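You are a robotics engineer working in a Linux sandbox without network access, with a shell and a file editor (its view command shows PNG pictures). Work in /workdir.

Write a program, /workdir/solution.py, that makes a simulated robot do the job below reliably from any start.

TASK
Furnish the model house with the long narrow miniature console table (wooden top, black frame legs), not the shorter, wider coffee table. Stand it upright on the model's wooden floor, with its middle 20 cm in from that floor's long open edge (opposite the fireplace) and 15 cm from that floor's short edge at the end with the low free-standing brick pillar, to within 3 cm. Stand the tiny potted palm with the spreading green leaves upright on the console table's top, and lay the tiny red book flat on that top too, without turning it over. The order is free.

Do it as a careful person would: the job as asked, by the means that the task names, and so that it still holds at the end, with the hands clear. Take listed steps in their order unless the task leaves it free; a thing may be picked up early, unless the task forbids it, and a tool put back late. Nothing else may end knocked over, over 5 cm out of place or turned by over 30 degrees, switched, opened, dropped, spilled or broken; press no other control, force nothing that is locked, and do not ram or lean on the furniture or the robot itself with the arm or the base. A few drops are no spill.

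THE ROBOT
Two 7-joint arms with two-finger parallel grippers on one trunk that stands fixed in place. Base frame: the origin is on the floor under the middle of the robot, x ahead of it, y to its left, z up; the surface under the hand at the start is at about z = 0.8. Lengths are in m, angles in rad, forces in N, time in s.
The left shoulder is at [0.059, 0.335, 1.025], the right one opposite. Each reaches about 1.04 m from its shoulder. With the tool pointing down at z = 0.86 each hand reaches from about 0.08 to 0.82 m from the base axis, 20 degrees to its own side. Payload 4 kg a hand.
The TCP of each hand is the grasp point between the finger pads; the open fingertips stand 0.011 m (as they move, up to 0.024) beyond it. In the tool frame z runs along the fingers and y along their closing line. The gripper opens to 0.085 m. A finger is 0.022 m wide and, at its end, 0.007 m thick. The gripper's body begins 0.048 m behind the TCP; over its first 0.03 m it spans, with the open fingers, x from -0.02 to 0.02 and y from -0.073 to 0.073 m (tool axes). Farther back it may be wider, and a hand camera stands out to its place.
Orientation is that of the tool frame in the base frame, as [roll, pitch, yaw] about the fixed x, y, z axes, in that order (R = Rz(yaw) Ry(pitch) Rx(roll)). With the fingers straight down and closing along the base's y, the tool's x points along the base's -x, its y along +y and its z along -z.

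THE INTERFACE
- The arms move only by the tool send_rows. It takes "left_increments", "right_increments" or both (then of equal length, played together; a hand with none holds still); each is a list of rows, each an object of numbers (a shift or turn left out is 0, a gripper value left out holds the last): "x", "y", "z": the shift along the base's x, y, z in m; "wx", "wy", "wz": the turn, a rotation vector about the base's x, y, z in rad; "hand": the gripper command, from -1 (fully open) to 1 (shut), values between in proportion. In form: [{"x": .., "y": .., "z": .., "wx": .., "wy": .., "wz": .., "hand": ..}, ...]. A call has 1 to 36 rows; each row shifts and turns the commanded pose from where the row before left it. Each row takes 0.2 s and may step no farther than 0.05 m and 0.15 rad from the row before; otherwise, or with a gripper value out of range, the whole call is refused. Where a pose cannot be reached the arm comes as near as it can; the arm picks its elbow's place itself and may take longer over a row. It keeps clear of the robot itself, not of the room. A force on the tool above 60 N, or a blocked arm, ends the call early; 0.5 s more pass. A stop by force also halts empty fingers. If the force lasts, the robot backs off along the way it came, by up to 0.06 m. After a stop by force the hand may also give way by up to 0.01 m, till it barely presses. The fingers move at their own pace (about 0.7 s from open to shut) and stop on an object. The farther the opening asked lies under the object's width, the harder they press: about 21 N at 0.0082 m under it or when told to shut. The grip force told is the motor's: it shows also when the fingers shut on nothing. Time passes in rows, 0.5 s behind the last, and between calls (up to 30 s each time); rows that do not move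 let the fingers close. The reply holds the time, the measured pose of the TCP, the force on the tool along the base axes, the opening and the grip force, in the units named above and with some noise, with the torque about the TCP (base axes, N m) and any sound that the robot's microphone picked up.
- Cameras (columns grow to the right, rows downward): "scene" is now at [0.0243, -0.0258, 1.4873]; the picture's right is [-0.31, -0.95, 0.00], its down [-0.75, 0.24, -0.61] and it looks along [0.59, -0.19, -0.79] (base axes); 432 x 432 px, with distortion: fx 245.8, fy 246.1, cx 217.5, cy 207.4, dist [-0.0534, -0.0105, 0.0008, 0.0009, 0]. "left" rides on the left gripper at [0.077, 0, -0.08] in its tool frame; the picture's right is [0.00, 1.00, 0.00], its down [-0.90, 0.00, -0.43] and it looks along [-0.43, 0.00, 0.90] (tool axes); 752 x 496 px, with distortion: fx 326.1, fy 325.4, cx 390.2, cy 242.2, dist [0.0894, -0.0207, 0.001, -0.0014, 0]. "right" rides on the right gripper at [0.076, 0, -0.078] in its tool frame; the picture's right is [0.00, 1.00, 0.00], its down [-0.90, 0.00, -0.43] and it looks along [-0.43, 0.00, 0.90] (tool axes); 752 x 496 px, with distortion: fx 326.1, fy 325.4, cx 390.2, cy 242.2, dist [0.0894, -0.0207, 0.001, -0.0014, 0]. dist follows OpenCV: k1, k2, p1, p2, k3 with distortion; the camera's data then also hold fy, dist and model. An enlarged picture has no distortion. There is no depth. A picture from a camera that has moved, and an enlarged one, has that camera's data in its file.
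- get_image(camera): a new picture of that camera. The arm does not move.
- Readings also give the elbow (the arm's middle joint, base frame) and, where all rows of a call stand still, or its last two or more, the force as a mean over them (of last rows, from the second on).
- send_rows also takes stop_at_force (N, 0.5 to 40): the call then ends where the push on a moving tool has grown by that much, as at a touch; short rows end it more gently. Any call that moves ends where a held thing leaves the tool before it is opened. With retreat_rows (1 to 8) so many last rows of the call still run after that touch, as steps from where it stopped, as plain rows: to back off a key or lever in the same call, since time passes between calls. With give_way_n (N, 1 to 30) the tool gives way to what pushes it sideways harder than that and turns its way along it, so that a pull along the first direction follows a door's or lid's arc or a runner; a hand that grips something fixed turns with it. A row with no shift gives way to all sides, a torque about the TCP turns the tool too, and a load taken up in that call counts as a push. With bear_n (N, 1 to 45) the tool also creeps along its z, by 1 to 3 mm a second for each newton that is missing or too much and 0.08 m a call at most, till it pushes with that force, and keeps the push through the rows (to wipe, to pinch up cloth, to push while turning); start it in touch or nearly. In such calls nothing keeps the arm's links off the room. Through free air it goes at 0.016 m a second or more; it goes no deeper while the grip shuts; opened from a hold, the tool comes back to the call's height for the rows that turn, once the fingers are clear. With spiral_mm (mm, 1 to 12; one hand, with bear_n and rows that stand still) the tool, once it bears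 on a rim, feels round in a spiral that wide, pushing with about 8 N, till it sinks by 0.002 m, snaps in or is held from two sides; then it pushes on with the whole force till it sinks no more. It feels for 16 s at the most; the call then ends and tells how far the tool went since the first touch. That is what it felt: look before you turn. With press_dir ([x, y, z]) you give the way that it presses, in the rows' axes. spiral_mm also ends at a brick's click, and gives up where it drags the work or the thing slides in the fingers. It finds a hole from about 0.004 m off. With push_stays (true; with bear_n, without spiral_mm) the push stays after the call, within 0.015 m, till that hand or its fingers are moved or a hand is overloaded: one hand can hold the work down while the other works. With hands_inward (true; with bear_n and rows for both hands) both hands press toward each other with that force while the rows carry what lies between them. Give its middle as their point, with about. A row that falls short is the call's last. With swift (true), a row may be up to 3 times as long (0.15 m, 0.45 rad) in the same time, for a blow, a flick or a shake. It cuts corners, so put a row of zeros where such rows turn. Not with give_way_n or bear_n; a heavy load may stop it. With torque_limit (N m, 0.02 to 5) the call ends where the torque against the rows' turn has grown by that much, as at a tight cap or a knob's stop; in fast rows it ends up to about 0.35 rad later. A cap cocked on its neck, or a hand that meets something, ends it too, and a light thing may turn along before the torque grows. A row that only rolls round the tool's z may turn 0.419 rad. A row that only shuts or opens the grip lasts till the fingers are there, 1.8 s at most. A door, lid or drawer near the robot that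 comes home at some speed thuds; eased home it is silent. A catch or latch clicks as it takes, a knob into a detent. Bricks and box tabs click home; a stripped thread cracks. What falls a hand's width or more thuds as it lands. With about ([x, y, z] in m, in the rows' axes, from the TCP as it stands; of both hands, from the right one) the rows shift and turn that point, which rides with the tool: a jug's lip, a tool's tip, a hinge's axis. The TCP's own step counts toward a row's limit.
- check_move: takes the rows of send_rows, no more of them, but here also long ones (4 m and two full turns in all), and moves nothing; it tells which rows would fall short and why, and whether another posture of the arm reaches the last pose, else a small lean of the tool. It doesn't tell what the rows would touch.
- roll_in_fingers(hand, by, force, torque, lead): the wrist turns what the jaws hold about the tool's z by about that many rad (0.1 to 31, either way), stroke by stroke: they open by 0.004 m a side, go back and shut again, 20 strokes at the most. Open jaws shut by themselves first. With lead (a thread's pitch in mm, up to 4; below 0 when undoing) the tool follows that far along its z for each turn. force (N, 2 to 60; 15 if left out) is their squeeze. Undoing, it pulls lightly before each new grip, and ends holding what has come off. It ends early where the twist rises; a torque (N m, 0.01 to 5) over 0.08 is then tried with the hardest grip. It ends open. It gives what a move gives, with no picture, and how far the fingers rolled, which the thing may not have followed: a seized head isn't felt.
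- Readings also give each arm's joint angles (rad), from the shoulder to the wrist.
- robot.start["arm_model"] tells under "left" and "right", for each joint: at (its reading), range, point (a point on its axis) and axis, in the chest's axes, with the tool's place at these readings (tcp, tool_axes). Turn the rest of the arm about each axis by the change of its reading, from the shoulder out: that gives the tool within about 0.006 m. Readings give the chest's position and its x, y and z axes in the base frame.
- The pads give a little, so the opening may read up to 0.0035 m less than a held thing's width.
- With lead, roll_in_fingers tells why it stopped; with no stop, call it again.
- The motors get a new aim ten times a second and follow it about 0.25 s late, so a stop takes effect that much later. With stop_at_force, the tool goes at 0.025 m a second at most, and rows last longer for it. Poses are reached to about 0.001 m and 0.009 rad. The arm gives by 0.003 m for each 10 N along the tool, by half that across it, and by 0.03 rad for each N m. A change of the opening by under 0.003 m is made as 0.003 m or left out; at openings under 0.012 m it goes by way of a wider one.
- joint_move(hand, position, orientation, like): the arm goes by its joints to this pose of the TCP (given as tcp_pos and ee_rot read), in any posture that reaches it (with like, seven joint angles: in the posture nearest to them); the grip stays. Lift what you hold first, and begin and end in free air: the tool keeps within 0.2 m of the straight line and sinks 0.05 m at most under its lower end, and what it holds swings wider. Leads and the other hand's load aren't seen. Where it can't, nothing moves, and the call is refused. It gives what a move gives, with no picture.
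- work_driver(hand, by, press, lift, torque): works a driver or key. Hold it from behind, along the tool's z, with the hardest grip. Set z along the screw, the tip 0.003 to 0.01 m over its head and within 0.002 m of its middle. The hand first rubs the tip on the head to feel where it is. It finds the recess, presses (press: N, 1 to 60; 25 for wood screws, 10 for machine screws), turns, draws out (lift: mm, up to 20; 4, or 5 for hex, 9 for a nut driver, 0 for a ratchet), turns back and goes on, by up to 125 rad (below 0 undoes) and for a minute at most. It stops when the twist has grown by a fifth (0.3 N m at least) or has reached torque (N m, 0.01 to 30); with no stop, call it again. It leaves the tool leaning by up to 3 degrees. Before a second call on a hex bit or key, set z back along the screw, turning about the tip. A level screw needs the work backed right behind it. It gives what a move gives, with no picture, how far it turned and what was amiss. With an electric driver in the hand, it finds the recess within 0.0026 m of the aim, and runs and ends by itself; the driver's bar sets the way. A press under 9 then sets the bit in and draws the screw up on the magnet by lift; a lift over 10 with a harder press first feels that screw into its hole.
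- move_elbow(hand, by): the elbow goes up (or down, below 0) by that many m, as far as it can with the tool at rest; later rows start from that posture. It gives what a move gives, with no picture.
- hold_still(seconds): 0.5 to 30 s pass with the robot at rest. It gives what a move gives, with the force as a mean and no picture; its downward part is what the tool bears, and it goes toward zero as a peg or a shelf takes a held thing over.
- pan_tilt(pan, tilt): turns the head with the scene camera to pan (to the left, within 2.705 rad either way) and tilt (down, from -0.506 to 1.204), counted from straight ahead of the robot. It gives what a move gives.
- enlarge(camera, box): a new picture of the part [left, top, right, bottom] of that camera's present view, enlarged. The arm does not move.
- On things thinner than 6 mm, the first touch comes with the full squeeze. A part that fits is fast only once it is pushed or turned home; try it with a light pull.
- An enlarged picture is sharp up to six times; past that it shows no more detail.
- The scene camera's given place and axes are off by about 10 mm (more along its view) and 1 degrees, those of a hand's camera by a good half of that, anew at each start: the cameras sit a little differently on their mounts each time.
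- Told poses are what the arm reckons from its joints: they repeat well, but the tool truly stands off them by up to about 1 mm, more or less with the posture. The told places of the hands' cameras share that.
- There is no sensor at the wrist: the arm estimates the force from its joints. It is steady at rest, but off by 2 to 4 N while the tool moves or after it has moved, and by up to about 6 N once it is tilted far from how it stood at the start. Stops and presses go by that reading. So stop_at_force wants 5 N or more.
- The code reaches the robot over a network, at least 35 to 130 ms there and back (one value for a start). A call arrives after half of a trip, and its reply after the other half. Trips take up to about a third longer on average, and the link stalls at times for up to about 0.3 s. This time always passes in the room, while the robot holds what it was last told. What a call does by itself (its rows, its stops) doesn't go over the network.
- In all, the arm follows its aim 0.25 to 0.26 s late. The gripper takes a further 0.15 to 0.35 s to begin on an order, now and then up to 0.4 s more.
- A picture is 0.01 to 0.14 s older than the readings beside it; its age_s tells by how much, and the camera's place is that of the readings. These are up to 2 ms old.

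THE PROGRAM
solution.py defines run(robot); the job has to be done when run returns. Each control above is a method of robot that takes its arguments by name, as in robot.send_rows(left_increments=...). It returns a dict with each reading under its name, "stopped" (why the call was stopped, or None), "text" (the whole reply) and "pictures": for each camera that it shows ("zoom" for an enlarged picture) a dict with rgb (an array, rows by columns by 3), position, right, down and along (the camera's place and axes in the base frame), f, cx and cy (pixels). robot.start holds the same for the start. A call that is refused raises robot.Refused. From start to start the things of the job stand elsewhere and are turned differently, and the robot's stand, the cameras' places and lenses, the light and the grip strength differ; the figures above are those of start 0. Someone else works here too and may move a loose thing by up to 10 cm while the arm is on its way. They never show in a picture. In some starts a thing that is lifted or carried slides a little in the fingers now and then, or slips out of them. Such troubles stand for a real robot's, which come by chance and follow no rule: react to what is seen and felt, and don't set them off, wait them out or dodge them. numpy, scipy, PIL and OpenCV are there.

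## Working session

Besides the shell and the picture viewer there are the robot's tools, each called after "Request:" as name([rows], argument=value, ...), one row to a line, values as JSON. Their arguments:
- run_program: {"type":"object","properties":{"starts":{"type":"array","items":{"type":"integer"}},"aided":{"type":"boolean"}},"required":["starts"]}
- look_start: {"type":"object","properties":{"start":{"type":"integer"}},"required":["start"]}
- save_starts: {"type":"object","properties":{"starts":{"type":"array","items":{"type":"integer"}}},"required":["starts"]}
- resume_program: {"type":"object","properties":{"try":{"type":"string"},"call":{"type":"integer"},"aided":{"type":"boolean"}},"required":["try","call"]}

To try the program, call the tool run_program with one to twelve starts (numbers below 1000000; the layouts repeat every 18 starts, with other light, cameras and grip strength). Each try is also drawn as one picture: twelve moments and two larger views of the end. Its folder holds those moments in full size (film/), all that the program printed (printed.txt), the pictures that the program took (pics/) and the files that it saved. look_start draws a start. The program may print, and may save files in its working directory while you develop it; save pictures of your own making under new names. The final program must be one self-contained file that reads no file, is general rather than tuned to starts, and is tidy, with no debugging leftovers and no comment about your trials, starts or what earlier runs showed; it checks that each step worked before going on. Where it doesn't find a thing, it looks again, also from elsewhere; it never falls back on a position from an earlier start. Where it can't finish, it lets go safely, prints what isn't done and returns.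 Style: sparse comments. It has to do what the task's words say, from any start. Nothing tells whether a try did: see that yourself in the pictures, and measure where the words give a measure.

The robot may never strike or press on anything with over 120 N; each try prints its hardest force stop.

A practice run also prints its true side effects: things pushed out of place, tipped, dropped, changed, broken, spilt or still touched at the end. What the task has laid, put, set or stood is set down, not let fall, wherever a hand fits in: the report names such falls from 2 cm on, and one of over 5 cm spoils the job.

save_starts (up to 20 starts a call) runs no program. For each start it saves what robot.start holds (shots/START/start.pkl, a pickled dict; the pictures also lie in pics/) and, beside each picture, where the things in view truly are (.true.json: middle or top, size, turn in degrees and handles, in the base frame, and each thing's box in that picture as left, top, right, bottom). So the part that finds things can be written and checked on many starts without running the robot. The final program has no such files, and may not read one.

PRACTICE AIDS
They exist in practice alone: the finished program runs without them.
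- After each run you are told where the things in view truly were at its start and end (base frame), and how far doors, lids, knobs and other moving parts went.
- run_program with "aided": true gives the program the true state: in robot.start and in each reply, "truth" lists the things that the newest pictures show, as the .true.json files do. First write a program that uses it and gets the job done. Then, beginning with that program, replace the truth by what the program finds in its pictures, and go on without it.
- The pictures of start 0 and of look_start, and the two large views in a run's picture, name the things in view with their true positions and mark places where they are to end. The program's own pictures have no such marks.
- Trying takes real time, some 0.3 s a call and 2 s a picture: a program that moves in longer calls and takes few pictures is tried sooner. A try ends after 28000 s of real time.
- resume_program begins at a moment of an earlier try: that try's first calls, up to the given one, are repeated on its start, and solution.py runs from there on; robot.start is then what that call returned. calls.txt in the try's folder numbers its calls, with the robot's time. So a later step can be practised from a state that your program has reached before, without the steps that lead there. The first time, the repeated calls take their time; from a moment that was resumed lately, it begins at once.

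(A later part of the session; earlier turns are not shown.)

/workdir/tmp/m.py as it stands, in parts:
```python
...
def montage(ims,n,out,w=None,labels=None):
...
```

```bash
cd /workdir; ls; ls runs data tmp; cat tmp/base.py; cat tmp/vis.py; cat tmp/m.py
```

```text
data
pics
runs
shots
solution.py
start0
tmp
data:
18.pkl
19.pkl
20.pkl
21.pkl
22.pkl
23.pkl
25.pkl
27.pkl
30.pkl
32.pkl
34.pkl
35.pkl

runs:
002_start0
003_start2
004_start2
005_start20
006_start18
006_start19
006_start21
006_start22
006_start23
006_start25
006_start27
006_start30
006_start31
006_start32
006_start34
006_start35
007_start2
007_start20
007_start38
007_start56

tmp:
a.py
b.py
base.py
c.py
d.py
e.py
hand_0.png
hand_1.png
hand_2.png
l_a.png
l_b.png
m.py
mounts.pkl
scene_a.png
scene_b.png
v.png
v2.png
vis.py
import numpy as np, cv2, pickle, time
from scipy.spatial.transform import Rotation as Rot
def down(yaw=0., tilt=0., roll=0.):
    return Rot.from_euler('z',yaw).as_matrix() @ np.diag([-1.,1,-1]) @ Rot.from_euler('y',tilt).as_matrix() @ Rot.from_euler('x',roll).as_matrix()
def project(p,P):
    d=np.asarray(P)-p['position'];x=d@p['right']/(d@p['along']);y=d@p['down']/(d@p['along'])
    k1,k2,p1,p2,k3=p.get('dist',np.zeros(5));r2=x*x+y*y;g=1+k1*r2+k2*r2*r2
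    return np.array([p['cx']+p['f']*(x*g+2*p1*x*y+p2*(r2+2*x*x)),p['cy']+p.get('fy',p['f'])*(y*g+p1*(r2+2*y*y)+2*p2*x*y)])
class B:
    def __init__(s,r): s.r=r; s.s=r.start; s.log=[]; s.truth={}; s.up(r.start)
    def up(s,x):
        if 'left_tcp_pos' in x: s.s=x
        for t in x.get('truth',[]) or []: s.truth[t['name']]=t
        return x
    def pose(s,h): return np.array(s.s[h+'_tcp_pos']),Rot.from_euler('xyz',s.s[h+'_ee_rot']).as_matrix()
    def go(s,h,p,R=None,hand=None,step=.04,turn=.14,**kw):
        p0,R0=s.pose(h); R=R0 if R is None else R
        d=np.array(p)-p0; w=Rot.from_matrix(R@R0.T).as_rotvec()
        n=int(max(1,np.ceil(np.linalg.norm(d)/step),np.ceil(np.linalg.norm(w)/turn)))
        row=dict(zip(['x','y','z','wx','wy','wz'],map(float,np.r_[d,w]/n)))
        if hand is not None: row['hand']=hand
        while n>0:
            x=s.up(s.r.send_rows(**{h+'_increments':[row]*min(n,36)},**kw)); n-=36
            if x['stopped']: print('STOP',x['stopped']); break
        return x
    def grip(s,h,w):
        return s.up(s.r.send_rows(**{h+'_increments':[{'hand':float(np.clip(1-2*w/.085,-1,1))}]}))
    def pic(s,c,tag=''):
        x=s.up(s.r.get_image(camera=c)); p=x['pictures'][c]; s.log.append((tag,c,p,{k:v for k,v in s.s.items() if k!='pictures'})); return p
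    def zoom(s,c,box,tag=''):
        x=s.up(s.r.enlarge(camera=c,box=[int(v) for v in box])); p=x['pictures']['zoom']; p['box']=box; s.log.append((tag,c,p,{k:v for k,v in s.s.items() if k!='pictures'})); return p
    def save(s): pickle.dump(s.log,open('log.pkl','wb'))
def ori(h=0.,tilt=0.):
    return Rot.from_euler('z',h).as_matrix() @ np.diag([1.,-1,-1]) @ Rot.from_euler('y',tilt).as_matrix()
def brief(x,h='left'): return [x['t'],x[h+'_tcp_pos'],x[h+'_ee_rot'],x[h+'_contact_force'],x[h+'_width'],x[h+'_gripper_force'],x['stopped']]
def setup(b):
    p,R=b.pose('right')
    b.go('right',[.6,p[1],1.12]); x=b.go('right',[.58,-.58,1.12]); print(brief(x,'right'),x['right_elbow'],x['right_joint angles'])
    x=b.up(b.r.joint_move(hand='left',position=[.5,.2,1.08],orientation=[float(v) for v in Rot.from_matrix(ori(0,.2)).as_euler('xyz')],like=[.3,.45,0,1.45,0,1.25,0])); print(brief(x),x['left_joint angles'],x['left_elbow'])
def rz(a): return Rot.from_euler('z',a).as_matrix()
def setup(b):
    p,R=b.pose('right'); sh=np.array([.06,-.335,1.025])
    az=np.arctan2(p[1]-sh[1],p[0]-sh[0])
    def bent(a,pitch,r,z):
        Rn=rz(a)@Rot.from_euler('y',-pitch).as_matrix()@rz(-az)@R
        return sh+rz(a)@[r,0,z]+.31*Rn[:,2],Rn
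    x=b.go('right',*bent(az,.9,.3,.5)); print(brief(x,'right'),x['right_elbow'],x['right_joint angles'])
    x=b.go('right',*bent(-.3,1.2,.18,.55)); print(brief(x,'right'),x['right_elbow'],x['right_joint angles'])
    x=b.up(b.r.joint_move(hand='left',position=[.5,.15,1.08],orientation=[float(v) for v in Rot.from_matrix(ori(0,.25)).as_euler('xyz')],like=[.3,.45,0,1.45,0,1.25,0])); print(brief(x),x['left_joint angles'],x['left_elbow'])
import itertools, cv2, numpy as np
from scipy import ndimage, optimize
from scipy.spatial.transform import Rotation
BENCH=0.8
class View:
    def __init__(self, picture, mount=np.zeros(6)):
        self.rgb = np.ascontiguousarray(picture["rgb"])
        self.told = np.array(picture["position"], float), np.column_stack([picture[k] for k in ("right", "down", "along")])
        self.K = np.array([[picture["f"], 0, picture["cx"]], [0, picture.get("fy", picture["f"]), picture["cy"]], [0, 0, 1.0]])
        self.dist = np.array(picture.get("dist", np.zeros(5)), float)
        self.remount(mount)
    def remount(self, mount):
        origin, axes = self.told
        self.origin = origin + axes @ mount[:3]
        self.axes = axes @ Rotation.from_rotvec(mount[3:]).as_matrix()
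    def project(self, points):
        local = (np.asarray(points) - self.origin) @ self.axes
        depth = np.maximum(local[..., 2], 1e-3)
        x, y = local[..., 0] / depth, local[..., 1] / depth
        k1, k2, p1, p2, k3 = self.dist
        r2 = np.minimum(x * x + y * y, 2.5)
        gain = 1 + r2 * (k1 + r2 * (k2 + r2 * k3))
        u = x * gain + 2 * p1 * x * y + p2 * (r2 + 2 * x * x)
        v = y * gain + 2 * p2 * x * y + p1 * (r2 + 2 * y * y)
        return np.stack([u * self.K[0, 0] + self.K[0, 2], v * self.K[1, 1] + self.K[1, 2]], -1)
    def local_rays(self, pixels):
        flat = cv2.undistortPoints(np.asarray(pixels, float).reshape(-1, 1, 2), self.K, self.dist)[:, 0]
        rays = np.column_stack([flat, np.ones(len(flat))])
        return rays / np.linalg.norm(rays, axis=1, keepdims=True)
    def on_plane(self, pixels, z):
        rays = self.local_rays(pixels) @ self.axes.T
        return self.origin + rays * ((z - self.origin[2]) / rays[:, 2:])
def meet(o1, d1, o2, d2):
    n = np.cross(d1, d2); nn = np.maximum((n * n).sum(-1), 1e-9); base = o2 - o1
    s = (np.cross(base, d2) * n).sum(-1) / nn
    return o1 + d1 * s[:, None], (base * n).sum(-1) / np.sqrt(nn)
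def calibrate(views, verbose=False, prior=True):
    sift = cv2.SIFT_create(1500, contrastThreshold=0.015)
    feats = []
    for v in views:
        mask = np.full(v.rgb.shape[:2], 255, np.uint8); mask[290:] = 0; mask[290:460,290:500]=255
        keys, desc = sift.detectAndCompute(cv2.cvtColor(v.rgb, cv2.COLOR_RGB2GRAY), mask)
        feats.append((v.local_rays(np.array([k.pt for k in keys])-0.25), desc))
    pairs = []
    for i, j in itertools.combinations(range(len(views)), 2):
        for a, b in cv2.BFMatcher().knnMatch(feats[i][1], feats[j][1], k=2):
            if a.distance < 0.8 * b.distance: pairs.append((i, j, *feats[i][0][a.queryIdx], *feats[j][0][a.trainIdx]))
    pairs = np.array(pairs)
    def solve(mount, pairs):
        for v in views: v.remount(mount)
        O = np.array([v.origin for v in views]); A = np.array([v.axes for v in views])
        i, j = pairs[:, 0].astype(int), pairs[:, 1].astype(int)
        return meet(O[i], np.einsum("nab,nb->na", A[i], pairs[:, 2:5]), O[j], np.einsum("nab,nb->na", A[j], pairs[:, 5:]))
    P, gap = solve(np.zeros(6), pairs)
    pairs = pairs[(abs(gap) < 0.025) & (P[:, 2] > BENCH - 0.05) & (P[:, 2] < BENCH + 0.2)]
    mount = np.zeros(6); spread = np.array([.005] * 3 + [.01] * 3)
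    for scale in (0.003, 0.001, 0.0004):
        mount = optimize.least_squares(lambda m: np.r_[solve(m, pairs)[1] / scale, m / spread], mount, loss="cauchy", x_scale=spread).x
    P, gap = solve(mount, pairs)
    good = abs(gap) < 0.001
    z = P[good, 2]
    h,e=np.histogram(z,np.arange(.78,.83,.001))
    if verbose: print(len(pairs), good.sum(), 'med gap %.2f' % (np.median(abs(gap[good])) * 1e3), (mount*1e3).round(1), 'z10,25,50', np.percentile(z,[10,25,50]).round(4)); 
    return mount,P[good]
import sys,cv2,numpy as np
def montage(ims,n,out,w=None,labels=None):
    ims=[cv2.imread(i) if isinstance(i,str) else i.copy() for i in ims]
    if w: ims=[cv2.resize(i,(w,int(i.shape[0]*w/i.shape[1])),interpolation=cv2.INTER_AREA) for i in ims]
    H=max(i.shape[0] for i in ims);W=max(i.shape[1] for i in ims)
    m=np.zeros((H*((len(ims)+n-1)//n),W*n,3),np.uint8)
    for k,i in enumerate(ims):
        if i.ndim==2: i=cv2.cvtColor(i,cv2.COLOR_GRAY2BGR)
        if labels: cv2.putText(i,str(labels[k]),(4,16),0,.5,(0,0,0),3);cv2.putText(i,str(labels[k]),(4,16),0,.5,(0,255,255),1)
        m[k//n*H:k//n*H+i.shape[0],k%n*W:k%n*W+i.shape[1]]=i
    cv2.imwrite(out,m)
if __name__=='__main__':
    montage(sys.argv[4:],int(sys.argv[2]),sys.argv[1],int(sys.argv[3]) or None,[a.split('/')[-1][:-4] for a in sys.argv[4:]])
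```

```bash
cd /workdir; cat solution.py; cat shots/0/pics/000_scene.true.json | head -c 5000
```

```text
import numpy as np, cv2, pickle, time
from scipy.spatial.transform import Rotation as Rot
def down(yaw=0., tilt=0., roll=0.):
    return Rot.from_euler('z',yaw).as_matrix() @ np.diag([-1.,1,-1]) @ Rot.from_euler('y',tilt).as_matrix() @ Rot.from_euler('x',roll).as_matrix()
def project(p,P):
    d=np.asarray(P)-p['position'];x=d@p['right']/(d@p['along']);y=d@p['down']/(d@p['along'])
    k1,k2,p1,p2,k3=p.get('dist',np.zeros(5));r2=x*x+y*y;g=1+k1*r2+k2*r2*r2
    return np.array([p['cx']+p['f']*(x*g+2*p1*x*y+p2*(r2+2*x*x)),p['cy']+p.get('fy',p['f'])*(y*g+p1*(r2+2*y*y)+2*p2*x*y)])
class B:
    def __init__(s,r): s.r=r; s.s=r.start; s.log=[]; s.truth={}; s.up(r.start)
    def up(s,x):
        if 'left_tcp_pos' in x: s.s=x
        for t in x.get('truth',[]) or []: s.truth[t['name']]=t
        return x
    def pose(s,h): return np.array(s.s[h+'_tcp_pos']),Rot.from_euler('xyz',s.s[h+'_ee_rot']).as_matrix()
    def go(s,h,p,R=None,hand=None,step=.04,turn=.14,**kw):
        p0,R0=s.pose(h); R=R0 if R is None else R
        d=np.array(p)-p0; w=Rot.from_matrix(R@R0.T).as_rotvec()
        n=int(max(1,np.ceil(np.linalg.norm(d)/step),np.ceil(np.linalg.norm(w)/turn)))
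        row=dict(zip(['x','y','z','wx','wy','wz'],map(float,np.r_[d,w]/n)))
        if hand is not None: row['hand']=hand
        while n>0:
            x=s.up(s.r.send_rows(**{h+'_increments':[row]*min(n,36)},**kw)); n-=36
            if x['stopped']: print('STOP',x['stopped']); break
        return x
    def grip(s,h,w):
        return s.up(s.r.send_rows(**{h+'_increments':[{'hand':float(np.clip(1-2*w/.085,-1,1))}]}))
    def pic(s,c,tag=''):
        x=s.up(s.r.get_image(camera=c)); p=x['pictures'][c]; s.log.append((tag,c,p,{k:v for k,v in s.s.items() if k!='pictures'})); return p
    def zoom(s,c,box,tag=''):
        x=s.up(s.r.enlarge(camera=c,box=[int(v) for v in box])); p=x['pictures']['zoom']; p['box']=box; s.log.append((tag,c,p,{k:v for k,v in s.s.items() if k!='pictures'})); return p
    def save(s): pickle.dump(s.log,open('log.pkl','wb'))
def ori(h=0.,tilt=0.):
    return Rot.from_euler('z',h).as_matrix() @ np.diag([1.,-1,-1]) @ Rot.from_euler('y',tilt).as_matrix()
def brief(x,h='left'): return [x['t'],x[h+'_tcp_pos'],x[h+'_ee_rot'],x[h+'_contact_force'],x[h+'_width'],x[h+'_gripper_force'],x['stopped']]
def setup(b):
    p,R=b.pose('right')
    b.go('right',[.6,p[1],1.12]); x=b.go('right',[.58,-.58,1.12])
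    x=b.up(b.r.joint_move(hand='left',position=[.5,.2,1.08],orientation=[float(v) for v in Rot.from_matrix(ori(0,.2)).as_euler('xyz')],like=[.3,.45,0,1.45,0,1.25,0]))
def rz(a): return Rot.from_euler('z',a).as_matrix()
def setup(b):
    p,R=b.pose('right'); sh=np.array([.06,-.335,1.025])
    az=np.arctan2(p[1]-sh[1],p[0]-sh[0])
    def bent(a,pitch,r,z):
        Rn=rz(a)@Rot.from_euler('y',-pitch).as_matrix()@rz(-az)@R
        return sh+rz(a)@[r,0,z]+.31*Rn[:,2],Rn
    x=b.go('right',*bent(az,.9,.3,.5))
    x=b.go('right',*bent(-.3,1.2,.18,.55))
    x=b.up(b.r.joint_move(hand='left',position=[.5,.15,1.08],orientation=[float(v) for v in Rot.from_matrix(ori(0,.25)).as_euler('xyz')],like=[.3,.45,0,1.45,0,1.25,0]))
def run(robot):
    b=B(robot); T0={}
    setup(b)
    def see(n):
        x=b.up(robot.get_image(camera='left')); return [t for t in x['truth'] if t['name']==n][0]
    def f(t): return (t['centre'],t['yaw'],t['tilt'])
    for n in ['miniature book','miniature palm','miniature console table']:
        n=n.replace('e palm','e potted palm')
        b.go('left',[.52,.15,1.0],ori(0))
        for k in range(3):
            t=see(n); c=np.array(t['centre'])
            if t['tilt']>10: print('tilted',f(t)); break
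            h={'b':(np.radians(t['yaw'])+np.pi)%np.pi-np.pi/2,'p':1.08+.25*(k-1),'c':(np.radians(t['yaw'])+np.pi)%np.pi-np.pi/2}[n[10]]
            w={'b':.021,'p':.028,'c':.036}[n[10]]
            b.go('left',[c[0],c[1],.95],ori(h),hand=1-2*w/.085)
            if n[10]=='c': x=b.go('left',[c[0],c[1],.845],step=.01)
            else:
                b.go('left',[c[0],c[1],.829],step=.02)
                x=b.up(robot.send_rows(left_increments=[dict(z=-.001)]*8,stop_at_force=5))
                if n[10]=='p': x=b.go('left',np.array(x['left_tcp_pos'])+[0,0,.0015])
            z=x['left_tcp_pos'][2]; t1=see(n)
            x=b.grip('left',0 if k!=1 else {'b':.009,'p':.013,'c':.02}[n[10]]); w0=x['left_width'],x['left_gripper_force'],x['left_contact_force'][2]
            log=[]
            for p in [[c[0],c[1],z+.03],[c[0],c[1],.93],[c[0]+.1,c[1]-.1*(n[10]!='c'),.93],[c[0],c[1],.93],[c[0],c[1],z+.01]]:
                x=b.go('left',p,step=.012)
                if x['stopped']: print('at',x['left_tcp_pos']); break
                if p[2]<.9 or p[0]>c[0]:
                    t=see(n); log.append((((np.array(t['centre'])-x['left_tcp_pos'])*1000).round(0).tolist(),t['tilt']))
            else:
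                x=b.up(robot.send_rows(left_increments=[dict(z=-.001)]*12,stop_at_force=5))
            z2=x['left_tcp_pos'][2]
            b.grip('left',w); b.go('left',np.array(x['left_tcp_pos'])+[0,0,.03],step=.01); b.go('left',[c[0],c[1],.97])
            print(n[10:14],k,'moved' if np.abs(c-t1['centre']).max()>.002 else '',z,w0,log,z2,f(see(n)))
{"time_s": 0.0, "things": [{"name": "miniature console table", "centre": [0.61, 0.0, 0.818], "size": [0.024, 0.124, 0.037], "yaw": 92.0, "tilt": 0, "foot_top_z": [0.8, 0.837], "box": [152, 183, 168, 216]}, {"name": "model right room floor", "top": [0.485, -0.15, 0.812], "size": [0.13, 0.22], "yaw": 90.0}, {"name": "miniature potted palm", "centre": [0.549, 0.114, 0.811], "size": [0.021, 0.017, 0.021], "yaw": -29.0, "tilt": 0, "foot_top_z": [0.8, 0.821]}, {"name": "miniature console top", "top": [0.61, 0.0, 0.837], "size": [0.022, 0.12], "yaw": 92.0}, {"name": "miniature book", "centre": [0.461, 0.152, 0.802], "size": [0.012, 0.016, 0.004], "yaw": -50.0, "tilt": 0, "foot_top_z": [0.8, 0.803]}, {"name": "resin armchair print", "centre": [0.465, 0.311, 0.822], "size": [0.046, 0.054, 0.036], "yaw": -180.0, "tilt": 0, "foot_top_z": [0.804, 0.84], "box": [55, 248, 79, 271]}, {"name": "miniature floor lamp", "centre": [0.545, 0.15, 0.841], "size": [0.022, 0.022, 0.083], "yaw": 90.0, "tilt": 0, "foot_top_z": [0.8, 0.883], "box": [109, 211, 124, 231]}, {"name": "soft dusting brush", "centre": [0.575, 0.246, 0.805], "size": [0.2, 0.026, 0.011], "yaw": 179.0, "tilt": 0, "foot_top_z": [0.8, 0.811], "box": [87, 204, 95, 254]}, {"name": "floor veneer strip", "centre": [0.43, 0.207, 0.801], "size": [0.11, 0.021, 0.002], "yaw": -178.0, "tilt": 0, "foot_top_z": [0.8, 0.801], "box": [100, 247, 111, 274]}, {"name": "miniature box tree", "centre":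 [0.353, -0.313, 0.928], "size": [0.011, 0.011, 0.012], "yaw": 90.0, "tilt": 0, "foot_top_z": [0.922, 0.934]}, {"name": "floor veneer strip", "centre": [0.43, 0.175, 0.801], "size": [0.11, 0.021, 0.002], "yaw": -180.0, "tilt": 0, "foot_top_z": [0.8, 0.801], "box": [112, 243, 121, 273]}, {"name": "steel drip tray", "centre": [0.465, 0.346, 0.806], "size": [0.15, 0.09, 0.012], "yaw": 90.0, "tilt": 0, "foot_top_z": [0.8, 0.812], "box": [31, 245, 85, 287]}, {"name": "resin footstool print", "centre": [0.465, 0.386, 0.815], "size": [0.034, 0.034, 0.022], "yaw": -180.0, "tilt": 0, "foot_top_z": [0.804, 0.826], "box": [36, 260, 52, 275]}, {"name": "keep box lid", "centre": [0.294, 0.2, 0.858], "handles": [[0.362, 0.2, 0.858]], "moves": "turns", "axis": [0.0, -1.0, 0.0], "pivot": [0.229, 0.2, 0.855], "now": -0.0, "shut_open": [0.0, 105.0], "box": [69, 267, 139, 337]}, {"name": "miniature armchair", "centre": [0.47, 0.095, 0.818], "size": [0.046, 0.054, 0.036], "yaw": 170.0, "tilt": 0, "foot_top_z": [0.8, 0.836], "box": [128, 229, 149, 249]}, {"name": "miniature fruit bowl", "centre": [0.615, 0.155, 0.804], "size": [0.018, 0.018, 0.008], "yaw": 90.0, "tilt": 0, "foot_top_z": [0.8, 0.808]}]}
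```

View /workdir/start0/pics/000_scene.png

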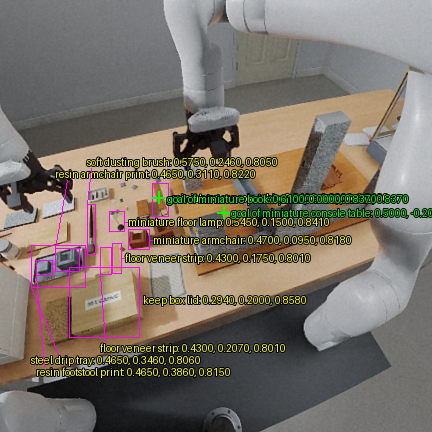

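```bash
cd /workdir; python3 - <<'E'
import pickle,sys,cv2,numpy as np
sys.path.insert(0,'tmp')
from m import montage
d=pickle.load(open('data/18.pkl','rb'))
for t,c,p,r in d[:-1]:
    print(t,c,p['rgb'].shape,np.round(p['position'],3),np.round(p['along'],2),p.get('age_s'))
ims=[p['rgb'][...,::-1].copy() for t,c,p,r in d if t in('global','house')]
montage(ims,3,'tmp/v.png',620)
import glob,json
for n in range(18):
    T={}
    for f in glob.glob(f'shots/{n}/pics/*.true.json'):
        for t in json.load(open(f))['things']: T.setdefault(t['name'],[]).append(t)
    print(n,[(k[10:14],T[k][0].get('centre'),T[k][0]['yaw']) for k in ['miniature console table','miniature potted palm','miniature book'] if k in T], T.get('model right room floor',[{}])[0].get('top'))
E
```

```text
global left (496, 752, 3) [0.556 0.15  1.176] [-0.2  -0.   -0.98] 0.031
global left (496, 752, 3) [ 0.542 -0.077  1.13 ] [-0.01  0.43 -0.9 ] 0.018
global left (496, 752, 3) [0.382 0.018 1.13 ] [ 0.39  0.2  -0.9 ] 0.032
global left (496, 752, 3) [0.7   0.022 1.129] [-0.39  0.19 -0.9 ] 0.014
global left (496, 752, 3) [0.681 0.204 1.131] [-0.34 -0.26 -0.91] 0.041
global left (496, 752, 3) [0.51  0.275 1.13 ] [ 0.07 -0.42 -0.9 ] 0.025
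house left (496, 752, 3) [ 0.598 -0.067  1.139] [-0.14 -0.03 -0.99] 0.021
house left (496, 752, 3) [ 0.534 -0.187  1.14 ] [-0.1   0.1  -0.99] 0.036
miniature console table left (496, 752, 3) [ 0.507 -0.056  1.07 ] [ 0.38  0.2  -0.9 ] 0.019
miniature console table left (496, 752, 3) [ 0.646 -0.111  1.07 ] [-0.14  0.41 -0.9 ] 0.029
miniature console table left (496, 752, 3) [0.726 0.018 1.071] [-0.43 -0.06 -0.9 ] 0.027
miniature console table left (496, 752, 3) [0.613 0.118 1.07 ] [-0.01 -0.43 -0.9 ] 0.022
miniature console table zoom left (497, 752, 3) [0.614 0.117 1.069] [-0.01 -0.43 -0.9 ] 0.043
miniature potted palm left (496, 752, 3) [0.536 0.231 1.029] [ 0.05 -0.43 -0.9 ] 0.023
miniature potted palm left (496, 752, 3) [0.664 0.145 1.03 ] [-0.41 -0.11 -0.9 ] 0.02
miniature potted palm left (496, 752, 3) [0.599 0.008 1.03 ] [-0.19  0.39 -0.9 ] 0.033
miniature potted palm left (496, 752, 3) [0.453 0.047 1.03 ] [ 0.35  0.25 -0.9 ] 0.017
miniature potted palm zoom left (497, 752, 3) [0.453 0.047 1.03 ] [ 0.35  0.25 -0.9 ] 0.038
miniature book left (496, 752, 3) [0.363 0.084 1.029] [ 0.35  0.25 -0.9 ] 0.037
miniature book left (496, 752, 3) [0.511 0.045 1.03 ] [-0.19  0.39 -0.9 ] 0.033
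miniature book left (496, 752, 3) [0.574 0.183 1.03 ] [-0.42 -0.11 -0.9 ] 0.029
miniature book left (496, 752, 3) [0.45  0.268 1.03 ] [ 0.05 -0.42 -0.9 ] 0.036
miniature book zoom left (497, 752, 3) [0.45  0.268 1.03 ] [ 0.04 -0.42 -0.9 ] 0.033
scene scene (432, 432, 3) [ 0.007 -0.02   1.469] [ 0.39 -0.12 -0.91] 0.027
0 [('cons', [0.61, 0.0, 0.818], 92.0), ('pott', [0.549, 0.114, 0.811], -29.0), ('book', [0.461, 0.152, 0.802], -50.0)] [0.485, -0.15, 0.812]
1 [('cons', [0.625, 0.047, 0.818], 92.0), ('pott', [0.651, 0.094, 0.811], -167.0), ('book', [0.529, 0.161, 0.802], -22.0)] [0.485, -0.1, 0.812]
2 [('cons', [0.557, 0.082, 0.818], 92.0), ('pott', [0.517, 0.291, 0.811], 74.0), ('book', [0.473, 0.162, 0.802], -39.0)] [0.435, -0.05, 0.812]
3 [('cons', [0.61, 0.029, 0.818], 92.0), ('pott', [0.424, 0.078, 0.811], -79.0), ('book', [0.598, 0.068, 0.802], -146.0)] [0.485, -0.1, 0.812]
4 [('cons', [0.56, 0.0, 0.818], 92.0), ('pott', [0.453, 0.194, 0.811], -157.0), ('book', [0.499, 0.293, 0.802], 137.0)] [0.435, -0.15, 0.812]
5 [('cons', [0.579, 0.095, 0.818], 92.0), ('pott', [0.504, 0.303, 0.811], 149.0), ('book', [0.593, 0.305, 0.802], 45.0)] [0.435, -0.05, 0.812]
6 [('cons', [0.531, 0.056, 0.818], 92.0), ('pott', [0.529, 0.164, 0.811], -67.0), ('book', [0.447, 0.232, 0.802], -103.0)] [0.435, -0.1, 0.812]
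7 [('cons', [0.629, 0.084, 0.818], 92.0), ('pott', [0.536, 0.212, 0.811], -107.0), ('book', [0.591, 0.121, 0.802], 39.0)] [0.485, -0.05, 0.812]
8 [('cons', [0.571, 0.043, 0.818], 92.0), ('pott', [0.473, 0.243, 0.811], -49.0), ('book', [0.508, 0.338, 0.802], 52.0)] [0.435, -0.1, 0.812]
9 [('cons', [0.56, 0.05, 0.818], 92.0), ('pott', [0.489, 0.254, 0.811], -70.0), ('book', [0.647, 0.19, 0.802], -86.0)] [0.435, -0.1, 0.812]
10 [('cons', [0.581, 0.063, 0.818], 92.0), ('pott', [0.641, 0.248, 0.811], 46.0), ('book', [0.588, 0.253, 0.802], -72.0)] [0.485, -0.1, 0.812]
11 [('cons', [0.529, 0.032, 0.818], 92.0), ('pott', [0.617, 0.135, 0.811], -120.0), ('book', [0.449, 0.225, 0.802], 119.0)] [0.435, -0.1, 0.812]
12 [('cons', [0.557, 0.085, 0.818], 92.0), ('pott', [0.706, 0.18, 0.811], -168.0), ('book', [0.394, 0.253, 0.802], -104.0)] [0.435, -0.05, 0.812]
13 [('cons', [0.588, 0.039, 0.818], 92.0), ('pott', [0.7, 0.092, 0.811], 161.0), ('book', [0.585, 0.22, 0.802], 97.0)] [0.485, -0.1, 0.812]
14 [('cons', [0.595, -0.02, 0.818], 92.0), ('pott', [0.699, 0.128, 0.811], 124.0), ('book', [0.557, 0.019, 0.802], -38.0)] [0.485, -0.15, 0.812]
15 [('cons', [0.56, 0.013, 0.818], 92.0), ('pott', [0.638, 0.135, 0.811], 30.0), ('book', [0.609, 0.187, 0.802], -150.0)] [0.435, -0.15, 0.812]
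16 [('cons', [0.541, 0.248, 0.818], 92.0), ('pott', [0.619, 0.059, 0.811], 58.0), ('book', [0.617, 0.023, 0.802], -90.0)] [0.435, -0.1, 0.812]
17 [('cons', [0.625, -0.02, 0.818], 92.0), ('pott', [0.54, 0.012, 0.811], 179.0), ('book', [0.645, 0.146, 0.802], -13.0)] [0.485, -0.15, 0.812]
```

View /workdir/tmp/v.png

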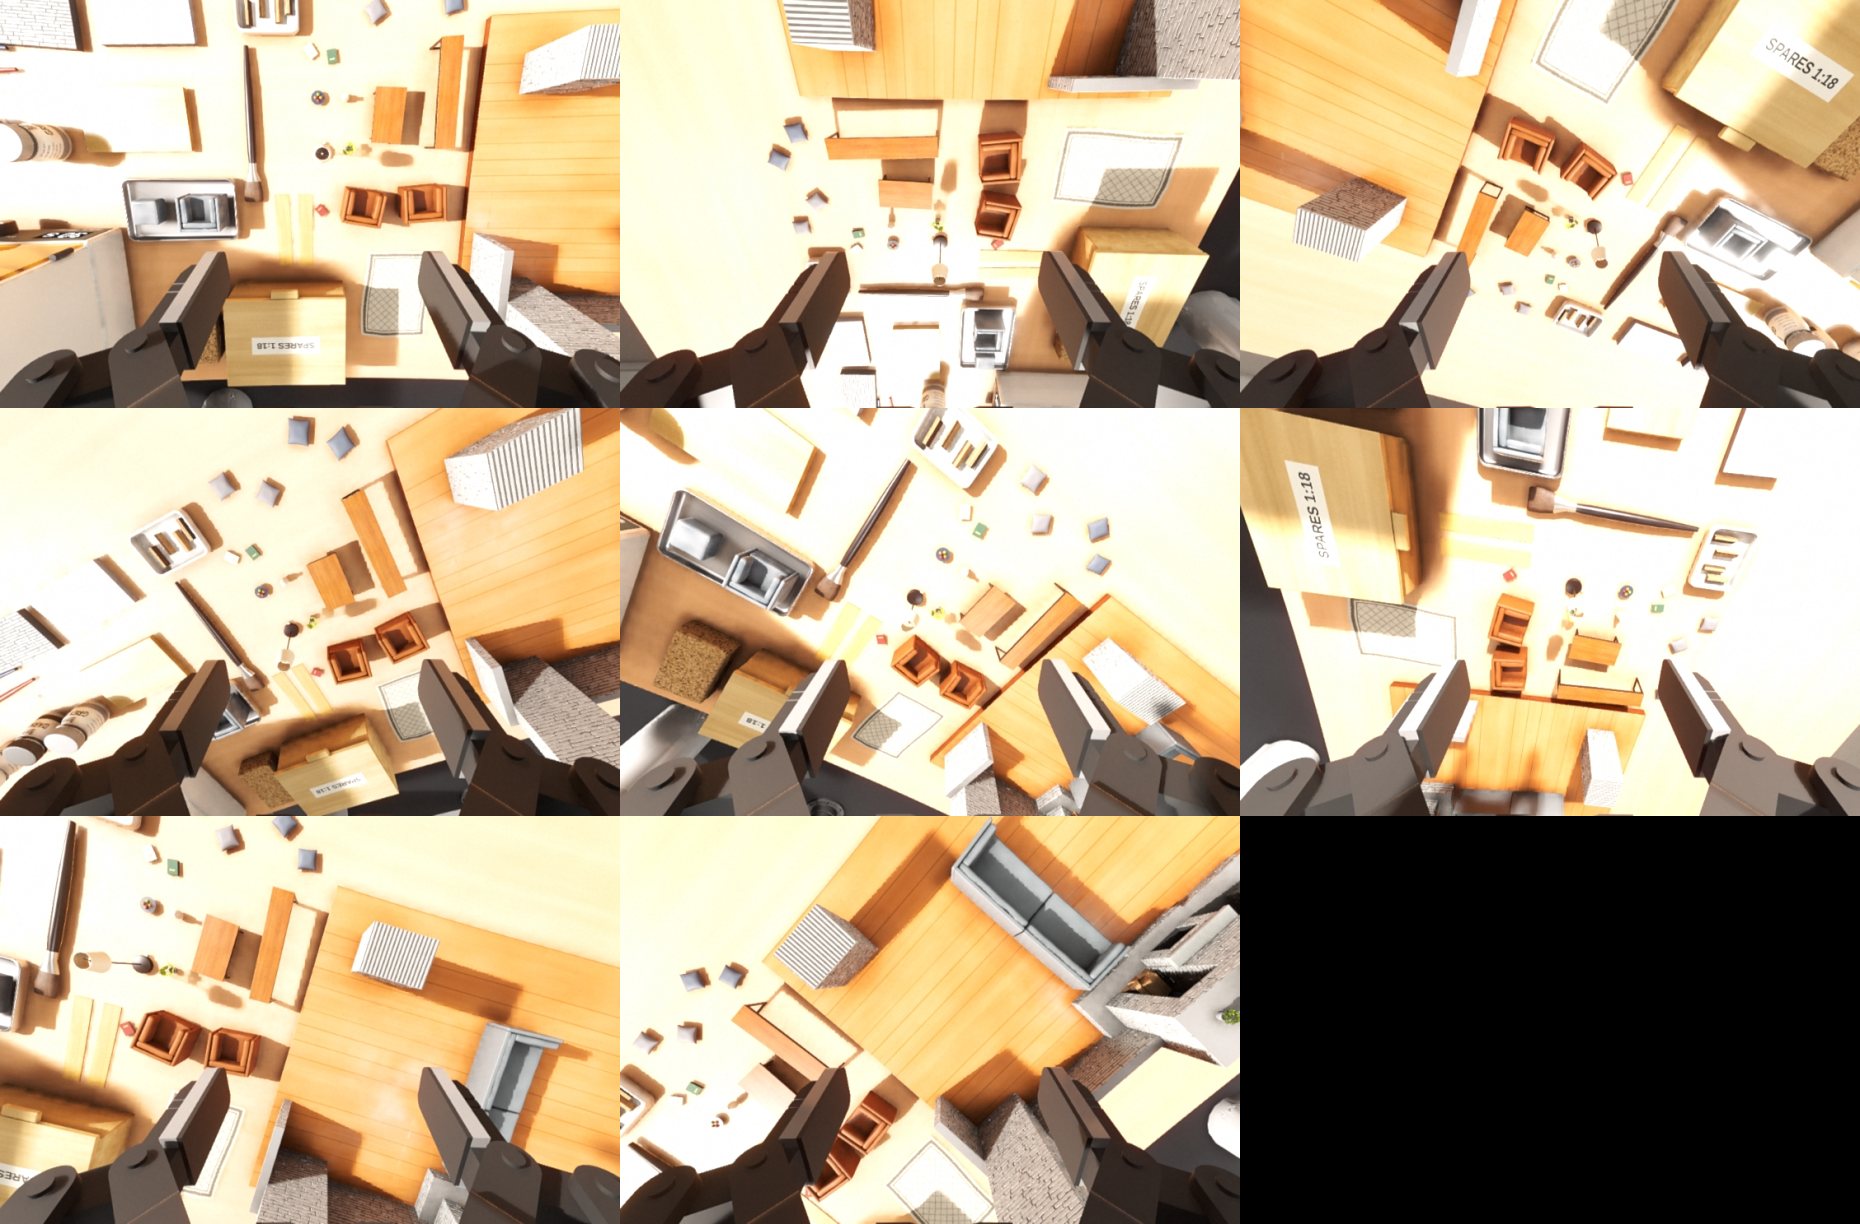

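```bash
cd /workdir; df -h . | tail -1; ls runs/006_start18 runs/006_start18/pics | head -30; f=$(ls runs/006_start18/pics/*zoom*.json | head -1); echo $f; cat $f | tr -d ' \n' | head -c 700; echo; head -20 runs/007_start2/calls.txt | cut -c1-200; cat runs/007_start2/printed.txt | cut -c1-330; ls runs/007_start2
```

```text
/dev/vda        252G  2.5G   79G   3% /
runs/006_start18:
calls.txt
film
film.png
log.pkl
pics
printed.txt
solution.py

runs/006_start18/pics:
000_left.json
000_left.png
000_right.json
000_right.png
000_scene.json
000_scene.png
005_left.json
005_left.png
007_left.json
007_left.png
010_left.json
010_left.png
013_left.json
013_left.png
016_left.json
016_left.png
018_left.json
018_left.png
021_left.json
021_left.png
runs/006_start18/pics/035_zoom.json
{"position":[0.6135,0.1171,1.0692],"right":[0.9998,-0.0195,-0.0046],"down":[-0.0156,-0.9016,0.4324],"along":[-0.0127,-0.4323,-0.9017],"f":815.3,"cx":376.1,"cy":259.0,"age_s":0.043}
1 2.0 s send_rows
2 4.7 s send_rows
3 13.3 s joint_move
4 14.5 s send_rows
5 14.5 s get_image
6 16.5 s send_rows
7 18.4 s send_rows
8 20.5 s send_rows
9 20.5 s get_image
10 21.9 s send_rows
11 23.1 s send_rows
12 23.1 s get_image
13 25.1 s send_rows
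14 28.0 s send_rows
15 28.1 s get_image
16 31.0 s send_rows
17 33.2 s send_rows
18 33.2 s get_image
19 36.4 s send_rows
20 37.5 s send_rows
book 0 moved 0.8244 (0.0, 33.2, 0.6) [([4.0, -75.0, -52.0], 0), ([-97.0, 24.0, -127.0], 0), ([5.0, -75.0, -31.0], 0)] 0.8242 ([0.477, 0.087, 0.802], -42.0, 0)
STOP stopped in row 5 (left hand): the held thing left the tool; the commanded pose is now the measured one
at [0.4768, 0.0861, 0.8796]
book 1  0.8243 (0.0116, 18.8, 1.2) [([-1.0, 0.0, -23.0], 0), ([-1.0, 1.0, -23.0], 0)] 0.8796 ([0.47, 0.09, 0.802], -36.0, 0)
STOP stopped in row 9 (left hand): the held thing left the tool; the commanded pose is now the measured one
at [0.4713, 0.0906, 0.8339]
book 2  0.8243 (0.0116, 43.8, 3.1) [([-1.0, 1.0, -23.0], 0), ([-0.0, 1.0, -23.0], 0)] 0.8339 ([0.471, 0.091, 0.802], -36.0, 0)
pott 0  0.8237 (0.0163, 43.4, 3.2) [([0.0, -1.0, -14.0], 0), ([1.0, -1.0, -11.0], 15), ([0.0, -1.0, -11.0], 15)] 0.8244 ([0.516, 0.293, 0.807], 56.0, 77)
tilted ([0.516, 0.293, 0.807], 56.0, 77)
STOP stopped in row 4 (left hand): the held thing left the tool; the commanded pose is now the measured one
at [0.5621, 0.0819, 0.9115]
cons 0  0.8451 (0.0236, 43.7, 0.1) [([0.0, -0.0, -27.0], 0)] 0.9115 ([0.558, 0.081, 0.818], 91.0, 0)
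cons 1  0.8443 (0.0239, 20.8, 1.4) [([0.0, -1.0, -26.0], 0), ([0.0, -1.0, -26.0], 0), ([1.0, -0.0, -26.0], 0)] 0.8444 ([0.56, 0.081, 0.818], 91.0, 0)
cons 2  0.8433 (0.0236, 43.1, 4.4) [([1.0, 0.0, -27.0], 0), ([0.0, -1.0, -26.0], 0), ([1.0, -1.0, -27.0], 0)] 0.8447 ([0.561, 0.081, 0.818], 91.0, 0)
calls.txt
film
film.png
pics
printed.txt
solution.py
```

```bash
cd /workdir; cat > solution.py <<'E'
import numpy as np, pickle
from scipy.spatial.transform import Rotation as Rot
def ori(h=0.,tilt=0.):
    return Rot.from_euler('z',h).as_matrix() @ np.diag([1.,-1,-1]) @ Rot.from_euler('y',tilt).as_matrix()
def rz(a): return Rot.from_euler('z',a).as_matrix()
class B:
    def __init__(s,r): s.r=r; s.s=r.start; s.log=[]; s.truth={}; s.up(r.start)
    def up(s,x):
        if 'left_tcp_pos' in x: s.s=x
        seen=set()
        for t in x.get('truth',[]) or []:
            k=t['name']
            if k=='miniature book':
                if k in s.truth and np.abs(np.subtract(s.truth[k]['centre'],t['centre'])).max()>.002: k=k+str(t['centre'])
            s.truth[k]=t
        return x
    def pose(s,h): return np.array(s.s[h+'_tcp_pos']),Rot.from_euler('xyz',s.s[h+'_ee_rot']).as_matrix()
    def go(s,h,p,R=None,step=.045,turn=.14,**kw):
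        p0,R0=s.pose(h); R=R0 if R is None else R
        d=np.array(p)-p0; w=Rot.from_matrix(R@R0.T).as_rotvec()
        n=int(max(1,np.ceil(np.linalg.norm(d)/step),np.ceil(np.linalg.norm(w)/turn)))
        row=dict(zip(['x','y','z','wx','wy','wz'],map(float,np.r_[d,w]/n)))
        x=s.up(s.r.send_rows(**{h+'_increments':[row]*n+[{'x':0.}]*2},**kw))
        if x['stopped'] or np.linalg.norm(s.pose(h)[0]-p)>.003: print('STOP',x['stopped'],p,s.pose(h)[0])
        return x
    def zoom(s,box,tag=''):
        x=s.up(s.r.enlarge(camera='left',box=[int(v) for v in box])); p=x['pictures']['zoom']; s.log.append((tag,p,s.pose('left'))); return p
def setup(b):
    p,R=b.pose('right'); sh=np.array([.06,-.335,1.025])
    az=np.arctan2(p[1]-sh[1],p[0]-sh[0])
    def bent(a,pitch,r,z):
        Rn=rz(a)@Rot.from_euler('y',-pitch).as_matrix()@rz(-az)@R
        return sh+rz(a)@[r,0,z]+.31*Rn[:,2],Rn
    x=b.go('right',*bent(az,.9,.3,.5))
    x=b.go('right',*bent(-.3,1.2,.18,.55))
    x=b.up(b.r.joint_move(hand='left',position=[.5,.15,1.08],orientation=[float(v) for v in Rot.from_matrix(ori(0,.25)).as_euler('xyz')],like=[.3,.45,0,1.45,0,1.25,0]))
def run(robot):
    b=B(robot); setup(b)
    M=np.array([.077,0,-.08])
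    for x,y,h,t in [(.51,.20,1.4,.3),(.51,.30,1.4,.08),(.61,.30,1.4,.08),(.61,.20,1.4,.3),(.64,.14,0,.3),(.48,.14,0,.05),(.51,.08,-1.4,.08),(.61,.08,-1.4,.08),(.61,-.02,-1.4,.3),(.51,-.02,-1.4,.3)]:
        R=ori(h,t); b.go('left',np.array([x,y,1.15])-R@M,R); b.zoom([162,0,618,300],'global')
    g=np.array(b.truth['model right room floor']['top'])+[.015,-.05,0]
    for n in ['goal','miniature console table','miniature potted palm','miniature book']:
        c=g if n=='goal' else np.array(b.truth[n]['centre'])
        h=np.arctan2(c[1]-.335,c[0]-.06); R=ori(h,.2)
        for dx,dy in [(-.045,-.04),(.035,-.04),(.035,.04),(-.045,.04)]:
            C=np.r_[c[:2],1.11]+rz(h)@[dx,dy,0]; b.go('left',C-R@M,R)
            d=R.T@(c-C); a=d@[-.43,0,.903]; u=390+326*d[1]/a; v=242+326*(d@[-.903,0,-.43])/a
            top=np.clip(v-105,0,90)
            b.zoom([u-159,top,u+159,top+210],n)
    pickle.dump((b.log,b.truth),open('log.pkl','wb'))
E
```

```text
(no output)
```

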